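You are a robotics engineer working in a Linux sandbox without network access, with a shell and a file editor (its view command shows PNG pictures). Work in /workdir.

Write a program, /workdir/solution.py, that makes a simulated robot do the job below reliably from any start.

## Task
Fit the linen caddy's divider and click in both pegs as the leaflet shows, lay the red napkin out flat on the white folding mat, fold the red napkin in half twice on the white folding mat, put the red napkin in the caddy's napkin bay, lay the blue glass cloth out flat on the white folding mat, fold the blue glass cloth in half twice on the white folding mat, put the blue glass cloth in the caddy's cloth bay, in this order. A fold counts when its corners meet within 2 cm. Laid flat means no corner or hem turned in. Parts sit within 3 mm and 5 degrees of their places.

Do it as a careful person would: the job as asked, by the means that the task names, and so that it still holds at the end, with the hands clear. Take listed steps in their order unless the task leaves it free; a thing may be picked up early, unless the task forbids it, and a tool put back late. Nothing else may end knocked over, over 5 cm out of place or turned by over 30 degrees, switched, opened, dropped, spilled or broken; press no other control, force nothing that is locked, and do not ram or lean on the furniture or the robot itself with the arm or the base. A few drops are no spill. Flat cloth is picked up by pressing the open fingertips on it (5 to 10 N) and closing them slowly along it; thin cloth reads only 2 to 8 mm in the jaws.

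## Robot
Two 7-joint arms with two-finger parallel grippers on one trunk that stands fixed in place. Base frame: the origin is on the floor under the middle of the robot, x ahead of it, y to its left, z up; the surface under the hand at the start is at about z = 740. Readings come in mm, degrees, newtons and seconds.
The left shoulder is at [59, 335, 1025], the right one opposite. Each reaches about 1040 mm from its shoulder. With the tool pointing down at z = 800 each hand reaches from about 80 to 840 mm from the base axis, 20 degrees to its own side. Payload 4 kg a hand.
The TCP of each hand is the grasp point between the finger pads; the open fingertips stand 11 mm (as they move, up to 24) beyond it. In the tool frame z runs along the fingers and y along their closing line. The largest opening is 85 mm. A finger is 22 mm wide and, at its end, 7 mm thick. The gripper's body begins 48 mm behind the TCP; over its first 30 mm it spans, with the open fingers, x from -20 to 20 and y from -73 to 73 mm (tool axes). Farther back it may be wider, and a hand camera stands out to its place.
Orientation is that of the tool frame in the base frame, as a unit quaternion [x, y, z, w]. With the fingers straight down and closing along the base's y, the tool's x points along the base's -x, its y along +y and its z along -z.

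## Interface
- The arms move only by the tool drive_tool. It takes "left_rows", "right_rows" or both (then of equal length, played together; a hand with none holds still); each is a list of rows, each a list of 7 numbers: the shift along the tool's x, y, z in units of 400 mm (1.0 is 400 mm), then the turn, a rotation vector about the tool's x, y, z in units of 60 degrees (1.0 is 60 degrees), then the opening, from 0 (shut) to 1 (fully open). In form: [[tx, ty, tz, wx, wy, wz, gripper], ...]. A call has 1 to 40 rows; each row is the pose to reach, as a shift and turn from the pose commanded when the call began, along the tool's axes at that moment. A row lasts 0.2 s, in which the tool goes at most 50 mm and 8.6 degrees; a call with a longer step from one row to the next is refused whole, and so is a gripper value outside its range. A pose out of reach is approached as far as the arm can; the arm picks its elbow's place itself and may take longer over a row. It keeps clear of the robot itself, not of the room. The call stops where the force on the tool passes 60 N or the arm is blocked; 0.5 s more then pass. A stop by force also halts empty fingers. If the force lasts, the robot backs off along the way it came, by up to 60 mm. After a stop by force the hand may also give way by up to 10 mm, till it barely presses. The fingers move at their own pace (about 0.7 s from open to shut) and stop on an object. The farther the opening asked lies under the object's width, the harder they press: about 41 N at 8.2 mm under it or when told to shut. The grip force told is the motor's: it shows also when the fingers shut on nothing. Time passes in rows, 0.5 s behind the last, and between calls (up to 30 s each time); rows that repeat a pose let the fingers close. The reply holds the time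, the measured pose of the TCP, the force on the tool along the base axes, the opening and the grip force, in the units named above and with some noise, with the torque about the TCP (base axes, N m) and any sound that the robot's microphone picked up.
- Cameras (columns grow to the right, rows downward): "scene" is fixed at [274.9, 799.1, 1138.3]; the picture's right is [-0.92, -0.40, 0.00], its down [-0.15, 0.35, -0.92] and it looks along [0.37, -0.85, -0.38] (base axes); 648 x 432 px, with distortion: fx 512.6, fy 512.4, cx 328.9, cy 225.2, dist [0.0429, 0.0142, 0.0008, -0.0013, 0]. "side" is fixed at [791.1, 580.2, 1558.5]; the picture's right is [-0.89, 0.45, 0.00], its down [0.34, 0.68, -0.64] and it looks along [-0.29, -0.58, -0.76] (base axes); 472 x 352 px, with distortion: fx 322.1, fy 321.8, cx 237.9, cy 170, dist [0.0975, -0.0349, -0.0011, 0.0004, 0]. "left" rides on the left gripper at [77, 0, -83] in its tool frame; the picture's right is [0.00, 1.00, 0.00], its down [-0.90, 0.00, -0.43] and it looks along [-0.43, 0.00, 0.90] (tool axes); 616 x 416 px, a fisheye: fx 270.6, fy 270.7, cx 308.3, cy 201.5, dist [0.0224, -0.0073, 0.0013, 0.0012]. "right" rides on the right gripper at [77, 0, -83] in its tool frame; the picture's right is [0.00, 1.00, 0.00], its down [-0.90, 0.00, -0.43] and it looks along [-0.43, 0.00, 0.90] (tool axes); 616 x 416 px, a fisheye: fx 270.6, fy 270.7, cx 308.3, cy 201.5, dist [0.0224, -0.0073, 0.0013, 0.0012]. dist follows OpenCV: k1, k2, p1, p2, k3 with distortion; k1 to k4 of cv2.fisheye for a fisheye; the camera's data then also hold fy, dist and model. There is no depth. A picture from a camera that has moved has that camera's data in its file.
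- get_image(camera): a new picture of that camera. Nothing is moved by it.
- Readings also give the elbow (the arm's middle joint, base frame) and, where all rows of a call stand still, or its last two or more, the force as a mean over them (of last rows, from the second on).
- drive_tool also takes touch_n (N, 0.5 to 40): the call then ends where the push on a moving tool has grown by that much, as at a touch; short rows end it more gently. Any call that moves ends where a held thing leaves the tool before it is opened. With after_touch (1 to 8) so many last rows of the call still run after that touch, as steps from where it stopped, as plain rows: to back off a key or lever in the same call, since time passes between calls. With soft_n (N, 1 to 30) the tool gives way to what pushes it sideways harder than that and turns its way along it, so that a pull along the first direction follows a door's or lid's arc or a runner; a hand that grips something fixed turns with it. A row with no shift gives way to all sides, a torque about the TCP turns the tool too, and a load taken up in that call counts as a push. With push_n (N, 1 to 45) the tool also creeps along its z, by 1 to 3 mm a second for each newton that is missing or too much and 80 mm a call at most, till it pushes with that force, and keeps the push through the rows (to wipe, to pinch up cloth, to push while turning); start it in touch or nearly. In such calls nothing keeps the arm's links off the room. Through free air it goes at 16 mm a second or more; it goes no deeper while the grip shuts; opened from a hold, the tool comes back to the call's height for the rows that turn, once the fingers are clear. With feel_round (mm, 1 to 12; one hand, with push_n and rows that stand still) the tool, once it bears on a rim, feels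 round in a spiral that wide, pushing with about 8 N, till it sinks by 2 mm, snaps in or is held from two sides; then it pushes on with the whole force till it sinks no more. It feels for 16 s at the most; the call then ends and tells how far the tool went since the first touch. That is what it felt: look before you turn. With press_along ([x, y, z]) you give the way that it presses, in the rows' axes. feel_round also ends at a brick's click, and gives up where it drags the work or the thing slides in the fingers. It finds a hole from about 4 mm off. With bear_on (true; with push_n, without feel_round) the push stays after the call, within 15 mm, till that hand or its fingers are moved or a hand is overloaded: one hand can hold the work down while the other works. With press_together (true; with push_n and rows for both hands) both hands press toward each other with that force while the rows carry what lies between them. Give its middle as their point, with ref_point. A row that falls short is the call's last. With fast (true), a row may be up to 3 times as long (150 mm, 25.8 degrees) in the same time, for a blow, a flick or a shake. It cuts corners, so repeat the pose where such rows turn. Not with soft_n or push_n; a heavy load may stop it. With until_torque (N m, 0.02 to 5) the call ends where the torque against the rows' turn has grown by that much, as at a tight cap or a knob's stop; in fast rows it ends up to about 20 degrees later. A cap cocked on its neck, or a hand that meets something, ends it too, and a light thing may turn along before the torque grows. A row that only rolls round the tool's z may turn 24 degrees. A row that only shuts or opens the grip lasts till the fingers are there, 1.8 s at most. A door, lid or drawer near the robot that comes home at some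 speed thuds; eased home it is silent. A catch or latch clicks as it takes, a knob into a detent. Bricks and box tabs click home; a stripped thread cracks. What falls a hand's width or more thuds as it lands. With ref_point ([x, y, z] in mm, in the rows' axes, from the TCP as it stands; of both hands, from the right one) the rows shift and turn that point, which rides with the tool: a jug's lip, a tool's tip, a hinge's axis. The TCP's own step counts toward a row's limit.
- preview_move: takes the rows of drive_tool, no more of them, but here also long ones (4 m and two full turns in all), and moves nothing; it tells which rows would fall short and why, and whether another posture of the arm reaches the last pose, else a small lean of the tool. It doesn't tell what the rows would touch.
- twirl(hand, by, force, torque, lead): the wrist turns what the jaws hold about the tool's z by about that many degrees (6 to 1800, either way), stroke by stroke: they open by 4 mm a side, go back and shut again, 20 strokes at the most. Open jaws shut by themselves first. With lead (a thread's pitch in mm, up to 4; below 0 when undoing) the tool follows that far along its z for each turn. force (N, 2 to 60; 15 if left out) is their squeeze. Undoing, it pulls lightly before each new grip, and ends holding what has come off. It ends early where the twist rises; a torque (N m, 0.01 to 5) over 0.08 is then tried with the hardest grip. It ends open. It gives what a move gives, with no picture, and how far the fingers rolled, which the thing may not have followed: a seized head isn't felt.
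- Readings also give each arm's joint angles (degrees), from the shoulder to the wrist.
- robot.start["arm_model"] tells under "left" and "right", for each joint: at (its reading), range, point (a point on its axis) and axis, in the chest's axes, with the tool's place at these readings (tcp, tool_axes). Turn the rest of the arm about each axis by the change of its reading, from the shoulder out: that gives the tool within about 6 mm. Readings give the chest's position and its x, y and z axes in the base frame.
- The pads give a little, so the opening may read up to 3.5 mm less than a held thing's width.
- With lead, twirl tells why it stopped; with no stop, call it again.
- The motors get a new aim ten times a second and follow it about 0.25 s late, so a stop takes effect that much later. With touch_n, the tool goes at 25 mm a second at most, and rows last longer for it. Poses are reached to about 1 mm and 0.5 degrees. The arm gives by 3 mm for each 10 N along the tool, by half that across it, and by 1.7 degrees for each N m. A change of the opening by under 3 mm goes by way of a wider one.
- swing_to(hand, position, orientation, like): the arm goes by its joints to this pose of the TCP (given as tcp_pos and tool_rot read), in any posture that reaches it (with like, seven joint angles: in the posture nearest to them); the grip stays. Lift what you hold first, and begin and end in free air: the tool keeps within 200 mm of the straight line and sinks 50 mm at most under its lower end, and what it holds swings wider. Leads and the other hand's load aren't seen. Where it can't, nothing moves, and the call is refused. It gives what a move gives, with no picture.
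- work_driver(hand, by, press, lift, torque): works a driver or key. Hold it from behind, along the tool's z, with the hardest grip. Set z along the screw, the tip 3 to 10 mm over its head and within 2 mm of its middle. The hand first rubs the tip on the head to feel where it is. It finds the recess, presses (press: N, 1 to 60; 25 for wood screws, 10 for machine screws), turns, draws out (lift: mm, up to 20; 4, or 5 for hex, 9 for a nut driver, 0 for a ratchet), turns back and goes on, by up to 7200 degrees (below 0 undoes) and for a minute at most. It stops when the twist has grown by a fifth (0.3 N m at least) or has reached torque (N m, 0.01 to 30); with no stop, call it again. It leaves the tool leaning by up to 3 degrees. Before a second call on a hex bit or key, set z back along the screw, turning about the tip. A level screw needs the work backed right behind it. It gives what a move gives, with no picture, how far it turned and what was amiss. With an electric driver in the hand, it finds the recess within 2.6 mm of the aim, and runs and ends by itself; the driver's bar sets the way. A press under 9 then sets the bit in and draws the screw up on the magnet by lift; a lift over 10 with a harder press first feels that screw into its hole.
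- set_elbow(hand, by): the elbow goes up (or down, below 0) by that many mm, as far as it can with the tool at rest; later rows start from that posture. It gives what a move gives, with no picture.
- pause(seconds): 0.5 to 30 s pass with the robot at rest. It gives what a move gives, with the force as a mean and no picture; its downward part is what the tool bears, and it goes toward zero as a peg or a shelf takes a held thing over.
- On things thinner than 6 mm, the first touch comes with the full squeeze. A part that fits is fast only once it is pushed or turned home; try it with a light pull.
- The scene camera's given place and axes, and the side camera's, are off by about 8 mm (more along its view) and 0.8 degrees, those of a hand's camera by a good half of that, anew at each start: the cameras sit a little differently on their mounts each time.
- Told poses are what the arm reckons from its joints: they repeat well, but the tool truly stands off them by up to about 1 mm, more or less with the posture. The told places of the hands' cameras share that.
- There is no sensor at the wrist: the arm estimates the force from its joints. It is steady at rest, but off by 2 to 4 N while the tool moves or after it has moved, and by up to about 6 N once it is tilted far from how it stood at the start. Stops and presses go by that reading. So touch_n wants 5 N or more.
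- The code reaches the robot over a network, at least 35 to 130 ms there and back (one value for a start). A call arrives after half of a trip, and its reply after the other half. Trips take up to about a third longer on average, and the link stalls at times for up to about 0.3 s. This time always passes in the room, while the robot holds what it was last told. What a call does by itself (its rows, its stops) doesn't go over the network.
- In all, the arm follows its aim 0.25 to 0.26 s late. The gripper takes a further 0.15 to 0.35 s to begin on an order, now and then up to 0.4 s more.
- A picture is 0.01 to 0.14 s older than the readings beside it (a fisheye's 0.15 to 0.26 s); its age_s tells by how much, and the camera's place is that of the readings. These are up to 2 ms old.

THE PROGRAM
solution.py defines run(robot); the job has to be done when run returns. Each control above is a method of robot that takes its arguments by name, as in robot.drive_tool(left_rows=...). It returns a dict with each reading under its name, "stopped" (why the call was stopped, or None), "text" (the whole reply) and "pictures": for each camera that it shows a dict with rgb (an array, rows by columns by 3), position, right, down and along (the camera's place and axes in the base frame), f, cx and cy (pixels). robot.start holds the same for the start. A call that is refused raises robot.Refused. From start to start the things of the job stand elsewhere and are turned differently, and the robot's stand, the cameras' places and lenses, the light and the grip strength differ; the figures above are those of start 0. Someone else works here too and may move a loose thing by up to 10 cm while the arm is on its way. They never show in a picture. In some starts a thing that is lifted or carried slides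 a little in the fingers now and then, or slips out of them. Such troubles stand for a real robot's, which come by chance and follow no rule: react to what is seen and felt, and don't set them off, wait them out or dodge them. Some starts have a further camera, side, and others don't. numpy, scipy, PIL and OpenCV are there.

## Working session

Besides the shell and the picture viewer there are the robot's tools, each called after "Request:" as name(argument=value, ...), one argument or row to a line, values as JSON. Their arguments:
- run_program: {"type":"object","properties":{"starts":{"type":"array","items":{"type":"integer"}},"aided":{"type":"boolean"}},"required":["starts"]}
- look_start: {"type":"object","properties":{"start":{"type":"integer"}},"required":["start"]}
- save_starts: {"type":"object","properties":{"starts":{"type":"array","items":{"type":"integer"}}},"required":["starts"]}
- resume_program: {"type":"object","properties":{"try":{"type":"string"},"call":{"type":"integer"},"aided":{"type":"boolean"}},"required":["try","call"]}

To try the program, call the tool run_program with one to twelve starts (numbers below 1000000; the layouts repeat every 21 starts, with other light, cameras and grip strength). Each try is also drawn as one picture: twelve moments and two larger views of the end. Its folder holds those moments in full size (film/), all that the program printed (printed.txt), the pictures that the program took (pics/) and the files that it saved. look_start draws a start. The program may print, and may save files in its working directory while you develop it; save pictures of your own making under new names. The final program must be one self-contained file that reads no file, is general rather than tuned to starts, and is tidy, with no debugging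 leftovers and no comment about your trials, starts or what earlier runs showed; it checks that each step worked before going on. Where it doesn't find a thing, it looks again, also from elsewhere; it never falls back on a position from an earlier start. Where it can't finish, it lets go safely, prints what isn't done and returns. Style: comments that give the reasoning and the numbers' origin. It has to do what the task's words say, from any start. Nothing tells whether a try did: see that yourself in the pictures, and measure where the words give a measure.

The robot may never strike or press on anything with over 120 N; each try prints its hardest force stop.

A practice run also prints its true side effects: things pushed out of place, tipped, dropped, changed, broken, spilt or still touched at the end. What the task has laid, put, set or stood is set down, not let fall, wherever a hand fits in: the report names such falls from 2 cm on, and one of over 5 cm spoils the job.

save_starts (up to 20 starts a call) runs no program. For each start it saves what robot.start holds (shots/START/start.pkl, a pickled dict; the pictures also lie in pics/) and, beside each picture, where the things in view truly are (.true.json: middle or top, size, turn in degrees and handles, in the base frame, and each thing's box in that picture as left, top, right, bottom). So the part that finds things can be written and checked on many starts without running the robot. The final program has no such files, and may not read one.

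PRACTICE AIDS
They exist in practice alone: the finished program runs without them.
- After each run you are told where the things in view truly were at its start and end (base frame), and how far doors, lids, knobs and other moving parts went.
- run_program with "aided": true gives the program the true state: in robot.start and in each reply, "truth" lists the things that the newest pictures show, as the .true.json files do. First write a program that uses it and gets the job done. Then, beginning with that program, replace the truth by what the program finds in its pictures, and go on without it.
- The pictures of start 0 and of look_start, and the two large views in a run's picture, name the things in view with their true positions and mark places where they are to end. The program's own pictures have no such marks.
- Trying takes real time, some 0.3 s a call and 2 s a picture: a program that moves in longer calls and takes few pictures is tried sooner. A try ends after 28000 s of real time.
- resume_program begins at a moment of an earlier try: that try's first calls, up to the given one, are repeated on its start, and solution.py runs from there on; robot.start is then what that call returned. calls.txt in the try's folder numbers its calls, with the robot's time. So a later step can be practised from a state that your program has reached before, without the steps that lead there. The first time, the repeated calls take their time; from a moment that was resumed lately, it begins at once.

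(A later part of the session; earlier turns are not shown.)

```bash
cd /workdir; cat src/30_eyes.py | sed -n 1,175p; sed -n '/^class Caddy/,/^def /p' src/40_find.py; sed -n '/^def shown/,/^def /p' src/*.py; cat src/10_geometry.py | sed -n 1,60p
```

```text
# ---------------------------------------------------------------- pictures

TABLE = 740.0  # height of the work surface, as the robot's description gives it


def camera_axes(cam):
    return np.array([cam['right'], cam['down'], cam['along']], float).T


def remounted(cam, error):
    """A picture's camera after a shift (mm) and a turn (degrees) in its own axes."""
    axes = camera_axes(cam)
    turned = axes @ Rotation.from_rotvec(np.radians(error[3:])).as_matrix()
    return dict(cam, position=cam['position'] + axes @ error[:3],
                right=turned[:, 0], down=turned[:, 1], along=turned[:, 2])


def free_pixels(cam, place, axes, opening):
    """The pixels of a hand's picture that lie inside the lens circle and show no gripper."""
    rows, columns = np.indices(cam['rgb'].shape[:2])
    free = (np.hypot(columns - cam['cx'], rows - cam['cy']) < 1.08 * cam['f']).astype(np.uint8)
    # Cross-sections (half width, inner y, outer y, z) of a finger and of the body, 2 mm too large.
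    gap, tip = opening / 2, 26 - 13 * (opening / Robot.FULL) ** 3
    pad = [(13, gap - 2, gap + 10, tip), (14, gap - 2, gap + 12, tip - 40)]
    links = [(19, gap - 4, gap + 24, tip - 40), (20, 0, 48 + gap / 2, -62)]
    body = [(39, 0, 48, -62), (42, 0, 76, -85)]
    for side in (1, -1):
        for part in (pad, links, body):
            ends = np.array([[(x, side * y, z) for x in (-half, half) for y in np.linspace(inner, outer, 5)]
                             for half, inner, outer, z in part])
            points = np.concatenate([ends[0] + (ends[1] - ends[0]) * s for s in np.linspace(0, 1, 5)])
            cv2.fillConvexPoly(free, cv2.convexHull(project(cam, points @ axes.T + place).astype(np.int32)), 0)
    return free


class TopView:
    """A picture redrawn as seen from straight above, true to scale on the level z."""

    def __init__(self, cam, centre, half, z, scale=1.0):
        self.cam, self.scale, self.z = cam, scale, z
        self.origin = np.array(centre[:2], float) - half
        steps = np.arange(0, 2 * half, scale)
        self.grid = np.stack(np.meshgrid(self.origin[0] + steps, self.origin[1] + steps, [z], indexing='ij'), -1)[:, :, 0]
        pixels = project(cam, self.grid).astype(np.float32)
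        self.rgb = cv2.remap(cam['rgb'], pixels, None, cv2.INTER_LINEAR)
        self.seen = cv2.remap(cam['free'], pixels, None, cv2.INTER_NEAREST) > 0

    def points(self, cells):
        """Base-frame points of cells given as OpenCV gives them (column, row)."""
        flat = self.origin + np.asarray(cells, float)[..., ::-1] * self.scale
        return np.concatenate([flat, np.full_like(flat[..., :1], self.z)], -1)

    def sample(self, values, points):
        cells = (np.asarray(points, float)[..., :2] - self.origin) / self.scale
        return ndimage.map_coordinates(values.astype(np.float32), np.moveaxis(cells, -1, 0), order=1, mode='nearest')


def mount_error(pictures, centre):
    """How a hand camera sits off its told place, from pictures of one scene out of several poses.

    The rays to a feature from two poses must meet."""
    sift, found = cv2.SIFT_create(contrastThreshold=0.012), []
    for cam in pictures:
        view = TopView(cam, centre, 450, TABLE + 10, 1.2)
        marks, looks = sift.detectAndCompute(cv2.cvtColor(view.rgb, cv2.COLOR_RGB2GRAY),
                                             ndimage.binary_erosion(view.seen, iterations=8).astype(np.uint8))
        if len(marks) > 1:
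            found.append((cam, view.points([mark.pt for mark in marks]), looks))
    pairs = []
    for (one, here, looks), (other, there, others) in itertools.combinations(found, 2):
        # Things on the table are under 60 mm high, so a true match is never far off in the top view.
        nearby = (np.linalg.norm(here[:, None] - there, axis=2) < 45).astype(np.uint8)
        matches = [m[0] for m in cv2.BFMatcher().knnMatch(looks, others, k=2, mask=nearby)
                   if len(m) == 2 and m[0].distance < min(0.75 * m[1].distance, 250)]
        if matches:
            pairs.append((one, project(one, here[[m.queryIdx for m in matches]]),
                          other, project(other, there[[m.trainIdx for m in matches]])))

    def misses(error):
        """By how many pixels each pair of rays fails to meet."""
        out = [np.zeros(0)]
        for one, here, other, there in pairs:
            one, other = remounted(one, error), remounted(other, error)
            a, b, base = rays(one, here), rays(other, there), unit(other['position'] - one['position'])
            out.append(one['f'] * np.cross(a, b) @ base / np.sqrt((np.cross(base, a) ** 2 + np.cross(base, b) ** 2).sum(1)))
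        return np.concatenate(out)

    usual = np.array([4, 4, 7, 0.4, 0.4, 0.4])  # the description's figures for a hand camera
    error = np.zeros(6)
    for limit in (10, 4, 2, 1.2):
        good = np.abs(misses(error)) < limit
        error = optimize.least_squares(lambda e: np.r_[misses(e)[good] / 0.4, e / usual], error, loss='soft_l1').x
    return error


def shaded(cam, tint):
    """Add maps that run from 0 to 1 for the colours of the job; they are NaN where nothing is seen.

    They rest on colour ratios, which shadows leave alone. Against the mat's white, log(r/g) and
    log(b/g) are about (0.17, -0.25) for wood, (0.8, 0) for the red things and (-0.4, 0.4) for the
    blue ones. The divider is (-0.03, 0.05) and half as bright as the mat, the caddy's walls (0.03, -0.07)."""
    rgb = cv2.GaussianBlur(cam['rgb'].astype(np.float32), (0, 0), 0.7) / tint + 6
    r, b = np.log(rgb[..., 0] / rgb[..., 1]), np.log(rgb[..., 2] / rgb[..., 1])
    light = rgb.max(2)
    neutral = np.clip(1.3 - np.hypot(r, b) / 0.2, 0, 1)
    sample = (cam['free'] > 0) & (neutral > 0.8) & (cam['rgb'].max(2) < 245)
    light /= max(np.percentile(light[sample], 80) if sample.any() else 0, np.median(light[cam['free'] > 0]))
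    dull = np.minimum.reduce([neutral, (0.8 - light) / 0.2, (light - 0.1) / 0.1])
    grey = np.minimum(dull, cv2.GaussianBlur(b - r, (0, 0), 1) / 0.06)
    # Within 3 pixels of wood the divider's faint tint is drowned, so there it is taken from farther in.
    by_wood = cv2.dilate(r - b, np.ones((7, 7))) > 0.22
    maps = {'red': (r + np.minimum(b, 0)) / 0.45, 'blue': np.minimum(2 * b, b - r) / 0.45, 'light': light / 2,
            'white': np.minimum(neutral, (light - 0.3) / 0.25),
            'grey': np.where(by_wood, np.minimum(dull, cv2.dilate(grey, np.ones((7, 7)))), grey)}
    return dict(cam, **{name: np.where(cam['free'] > 0, np.clip(values, 0, 1), np.nan).astype(np.float32)
                        for name, values in maps.items()})


def shown(cam, name, points):
    """One of the maps of shaded() at points of the base frame."""
    return ndimage.map_coordinates(cam[name], np.moveaxis(project(cam, points)[..., ::-1], -1, 0), order=1, cval=np.nan)


class Eyes:
    """The hand cameras, corrected for how they sit on their mounts and for their colour casts."""

    def __init__(self, bot):
        self.bot = bot
        self.error = {h: np.zeros(6) for h in HANDS}
        self.tint = {h: np.ones(3, np.float32) for h in HANDS}
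        self.album = {h: [self.noted(h, bot.state['pictures'][h])] if h in bot.state['pictures'] else [] for h in HANDS}

    def noted(self, hand, cam):
        cam = {key: np.array(value) if isinstance(value, list) else value for key, value in cam.items()}
        return dict(cam, hand=hand, gripper=(self.bot.place(hand), self.bot.axes(hand), self.bot.opening(hand)))

    def masked(self, cam):
        return dict(cam, free=free_pixels(remounted(cam, self.error[cam['hand']]), *cam['gripper']))

    def corrected(self, cam):
        return shaded(remounted(self.masked(cam), self.error[cam['hand']]), self.tint[cam['hand']])

    def learn_mount(self, hand, centre):
        self.error[hand] = mount_error([self.masked(cam) for cam in self.album[hand]], centre)
        print('mount', hand, self.error[hand].round(2))  #DEV

    def learn_tint(self, hand, mat):
        """The mat is white, so its colour in the pictures is the camera's cast."""
        points = mat + grid(np.arange(-120, 121, 12), np.arange(-120, 121, 12), 0)
        colours = []
        for cam in map(self.corrected, self.album[hand]):
            columns, rows = project(cam, points[shown(cam, 'white', points) > 0.3]).astype(int).T
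            colours.append(cam['rgb'][rows, columns])
        colours = np.concatenate(colours)
        if len(colours) > 50:
            tint = np.median(colours / colours.mean(1, keepdims=True), 0)
            self.tint[hand] = tint.astype(np.float32)

    def look(self, hand, learn=None):
        """A new picture. With `learn` (the place looked at) it also serves to refine the mount."""
        cam = self.noted(hand, self.bot.picture(hand))
        if learn is not None and len(self.album[hand]) < 8:
            self.album[hand].append(cam)
            self.learn_mount(hand, learn)
        return self.corrected(cam)

    def view(self, hand, target, height, yaws=None, back=0.0, learn=False):
        """Go where the target can be seen, and look. Two rows of rest outlast the picture's age."""
        self.bot.travel({hand: self.bot.viewing(hand, target, height, yaws, back)}, rest=2)
        return self.look(hand, target if learn else None)
class Caddy:
    """The caddy's frame, from its red and blue socket. x runs from red to blue, y toward the sockets."""

    def __init__(self, red, blue):
        self.x = unit(at(blue - red, 0))
        self.y = np.cross(UP, self.x)
        self.middle = at((red + blue) / 2 - SOCKET_ASIDE * self.y, CADDY_FLOOR)

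    def socket(self, colour):
        return at(self.middle + SOCKET_ASIDE * self.y + self.x * SOCKET_ALONG * (1 if colour == 'blue' else -1), CADDY_RIM)

    def bay(self, colour):
        """Napkins go beside the red socket and cloths beside the blue one, as the floor's lettering says."""
        return self.middle + self.x * BAY_ALONG * (1 if colour == 'blue' else -1)

    def local(self, points):
        return (np.asarray(points) - self.middle) @ np.array([self.x, self.y, UP]).T

    def shifted(self, shift):
        return Caddy(self.socket('red') + shift, self.socket('blue') + shift)

    def obstacles(self):
        corners = [self.middle + 194.5 * a * self.x + 97.5 * b * self.y for a, b in ((-1, -1), (1, -1), (1, 1), (-1, 1))]
        return [(corners[k - 1], corners[k], 2, CADDY_RIM) for k in range(4)] + [
            (self.middle - 94 * self.y, self.middle + 94 * self.y, 3, CADDY_FLOOR + 50)] + [
            (self.socket(colour), self.socket(colour), 15, CADDY_RIM + 20) for colour in ('red', 'blue')]


def find_caddy(pictures, centre, half, pegged=()):
def shown(cam, name, points):
    """One of the maps of shaded() at points of the base frame."""
    return ndimage.map_coordinates(cam[name], np.moveaxis(project(cam, points)[..., ::-1], -1, 0), order=1, cval=np.nan)


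class Eyes:
    """The hand cameras, corrected for how they sit on their mounts and for their colour casts."""

    def __init__(self, bot):
        self.bot = bot
        self.error = {h: np.zeros(6) for h in HANDS}
        self.tint = {h: np.ones(3, np.float32) for h in HANDS}
        self.album = {h: [self.noted(h, bot.state['pictures'][h])] if h in bot.state['pictures'] else [] for h in HANDS}

    def noted(self, hand, cam):
        cam = {key: np.array(value) if isinstance(value, list) else value for key, value in cam.items()}
        return dict(cam, hand=hand, gripper=(self.bot.place(hand), self.bot.axes(hand), self.bot.opening(hand)))

    def masked(self, cam):
        return dict(cam, free=free_pixels(remounted(cam, self.error[cam['hand']]), *cam['gripper']))

    def corrected(self, cam):
        return shaded(remounted(self.masked(cam), self.error[cam['hand']]), self.tint[cam['hand']])

    def learn_mount(self, hand, centre):
        self.error[hand] = mount_error([self.masked(cam) for cam in self.album[hand]], centre)
        print('mount', hand, self.error[hand].round(2))  #DEV

    def learn_tint(self, hand, mat):
        """The mat is white, so its colour in the pictures is the camera's cast."""
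        points = mat + grid(np.arange(-120, 121, 12), np.arange(-120, 121, 12), 0)
        colours = []
        for cam in map(self.corrected, self.album[hand]):
            columns, rows = project(cam, points[shown(cam, 'white', points) > 0.3]).astype(int).T
            colours.append(cam['rgb'][rows, columns])
        colours = np.concatenate(colours)
        if len(colours) > 50:
            tint = np.median(colours / colours.mean(1, keepdims=True), 0)
            self.tint[hand] = tint.astype(np.float32)

    def look(self, hand, learn=None):
        """A new picture. With `learn` (the place looked at) it also serves to refine the mount."""
        cam = self.noted(hand, self.bot.picture(hand))
        if learn is not None and len(self.album[hand]) < 8:
            self.album[hand].append(cam)
            self.learn_mount(hand, learn)
        return self.corrected(cam)

    def view(self, hand, target, height, yaws=None, back=0.0, learn=False):
        """Go where the target can be seen, and look. Two rows of rest outlast the picture's age."""
        self.bot.travel({hand: self.bot.viewing(hand, target, height, yaws, back)}, rest=2)
        return self.look(hand, target if learn else None)


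# ---------------------------------------------------------------- finding rigid things
# A pose is (x, y, z, yaw, pitch, roll). All sizes were measured on the things themselves.

MAT_TOP = TABLE + 2
MAT_HALF = np.array([172.0, 175.0])
CADDY_FLOOR, CADDY_RIM = TABLE + 4, TABLE + 40
SOCKET_ALONG, SOCKET_ASIDE = 100.0, 110.7  # from the middle of the divider's slot
BAY_ALONG, BAY_HALF = 98.0, 92.0
HOLDER_TOP = TABLE + 14
DIVIDER_OUTLINE = [(-94, -25), (94, -25), (94, 11), (30, 25), (-30, 25), (-94, 11)]
PEG_CIRCLES = np.array([(14, 11), (9, 11), (-6, 9), (-14, 4)], float)  # height and radius: cap, body, stem
ON_HOLDER = [(HOLDER_TOP + 25, 0, 0)]
# Dropped, the divider lies flat or stands, either of them with an end on a wall, or it leans on a wall with its side.
ANY_LIE = [(MAT_TOP + 2, 0, 90), (CADDY_RIM + 2, 0, 90), (TABLE + 25, (-13, 13), 90), (TABLE + 22, 0, (45, 135)),
           (MAT_TOP + 25, 0, 0), (CADDY_RIM + 25, 0, 0), (CADDY_RIM + 11, (-15, 15), 0)]
PEG_LYING = 82.0  # on the rims of its cap and body a peg lies 8 degrees off level


def pose_axes(poses):
import collections
import itertools

import numpy as np
import cv2
from scipy import ndimage, optimize
from scipy.spatial.transform import Rotation

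HANDS = ('left', 'right')
SIDE = {'left': 1, 'right': -1}
UP = np.array([0.0, 0.0, 1.0])


# ---------------------------------------------------------------- geometry

def unit(v):
    v = np.asarray(v, float)
    return v / (np.linalg.norm(v, axis=-1, keepdims=True) + 1e-12)


def heading(degrees):
    """Level unit vector; 0 is straight ahead, 90 is the robot's left."""
    return np.array([np.cos(np.radians(degrees)), np.sin(np.radians(degrees)), 0.0])


def bearing(v):
    return float(np.degrees(np.arctan2(v[1], v[0])))


def wrap(degrees, period=360.0):
    return (degrees + period / 2) % period - period / 2


def at(point, z):
    return np.array([point[0], point[1], z], float)


def grid(*values):
    return np.stack(np.meshgrid(*values, indexing='ij'), -1).reshape(-1, len(values)).astype(float)


def length(v):
    return np.linalg.norm(v, axis=-1)


def angle(a, b):
    return np.degrees(np.arccos(np.clip((unit(a) * unit(b)).sum(-1), -1, 1)))


def turn(axis, degrees):
    cross, radians = np.cross(np.eye(3), unit(axis)), np.radians(degrees)[..., None, None]
    return np.eye(3) + np.sin(radians) * cross + (1 - np.cos(radians)) * (cross @ cross)


def tool(yaw, lean=0.0):
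    """Tool axes with the fingers down and the camera on the side `yaw`.

    `lean` swings the fingertips toward that side. It turns about the closing line, so both
    fingertips stay at one height."""
    return turn(UP, yaw) @ turn([0, 1, 0], -lean) @ np.diag([1.0, -1.0, -1.0])
```

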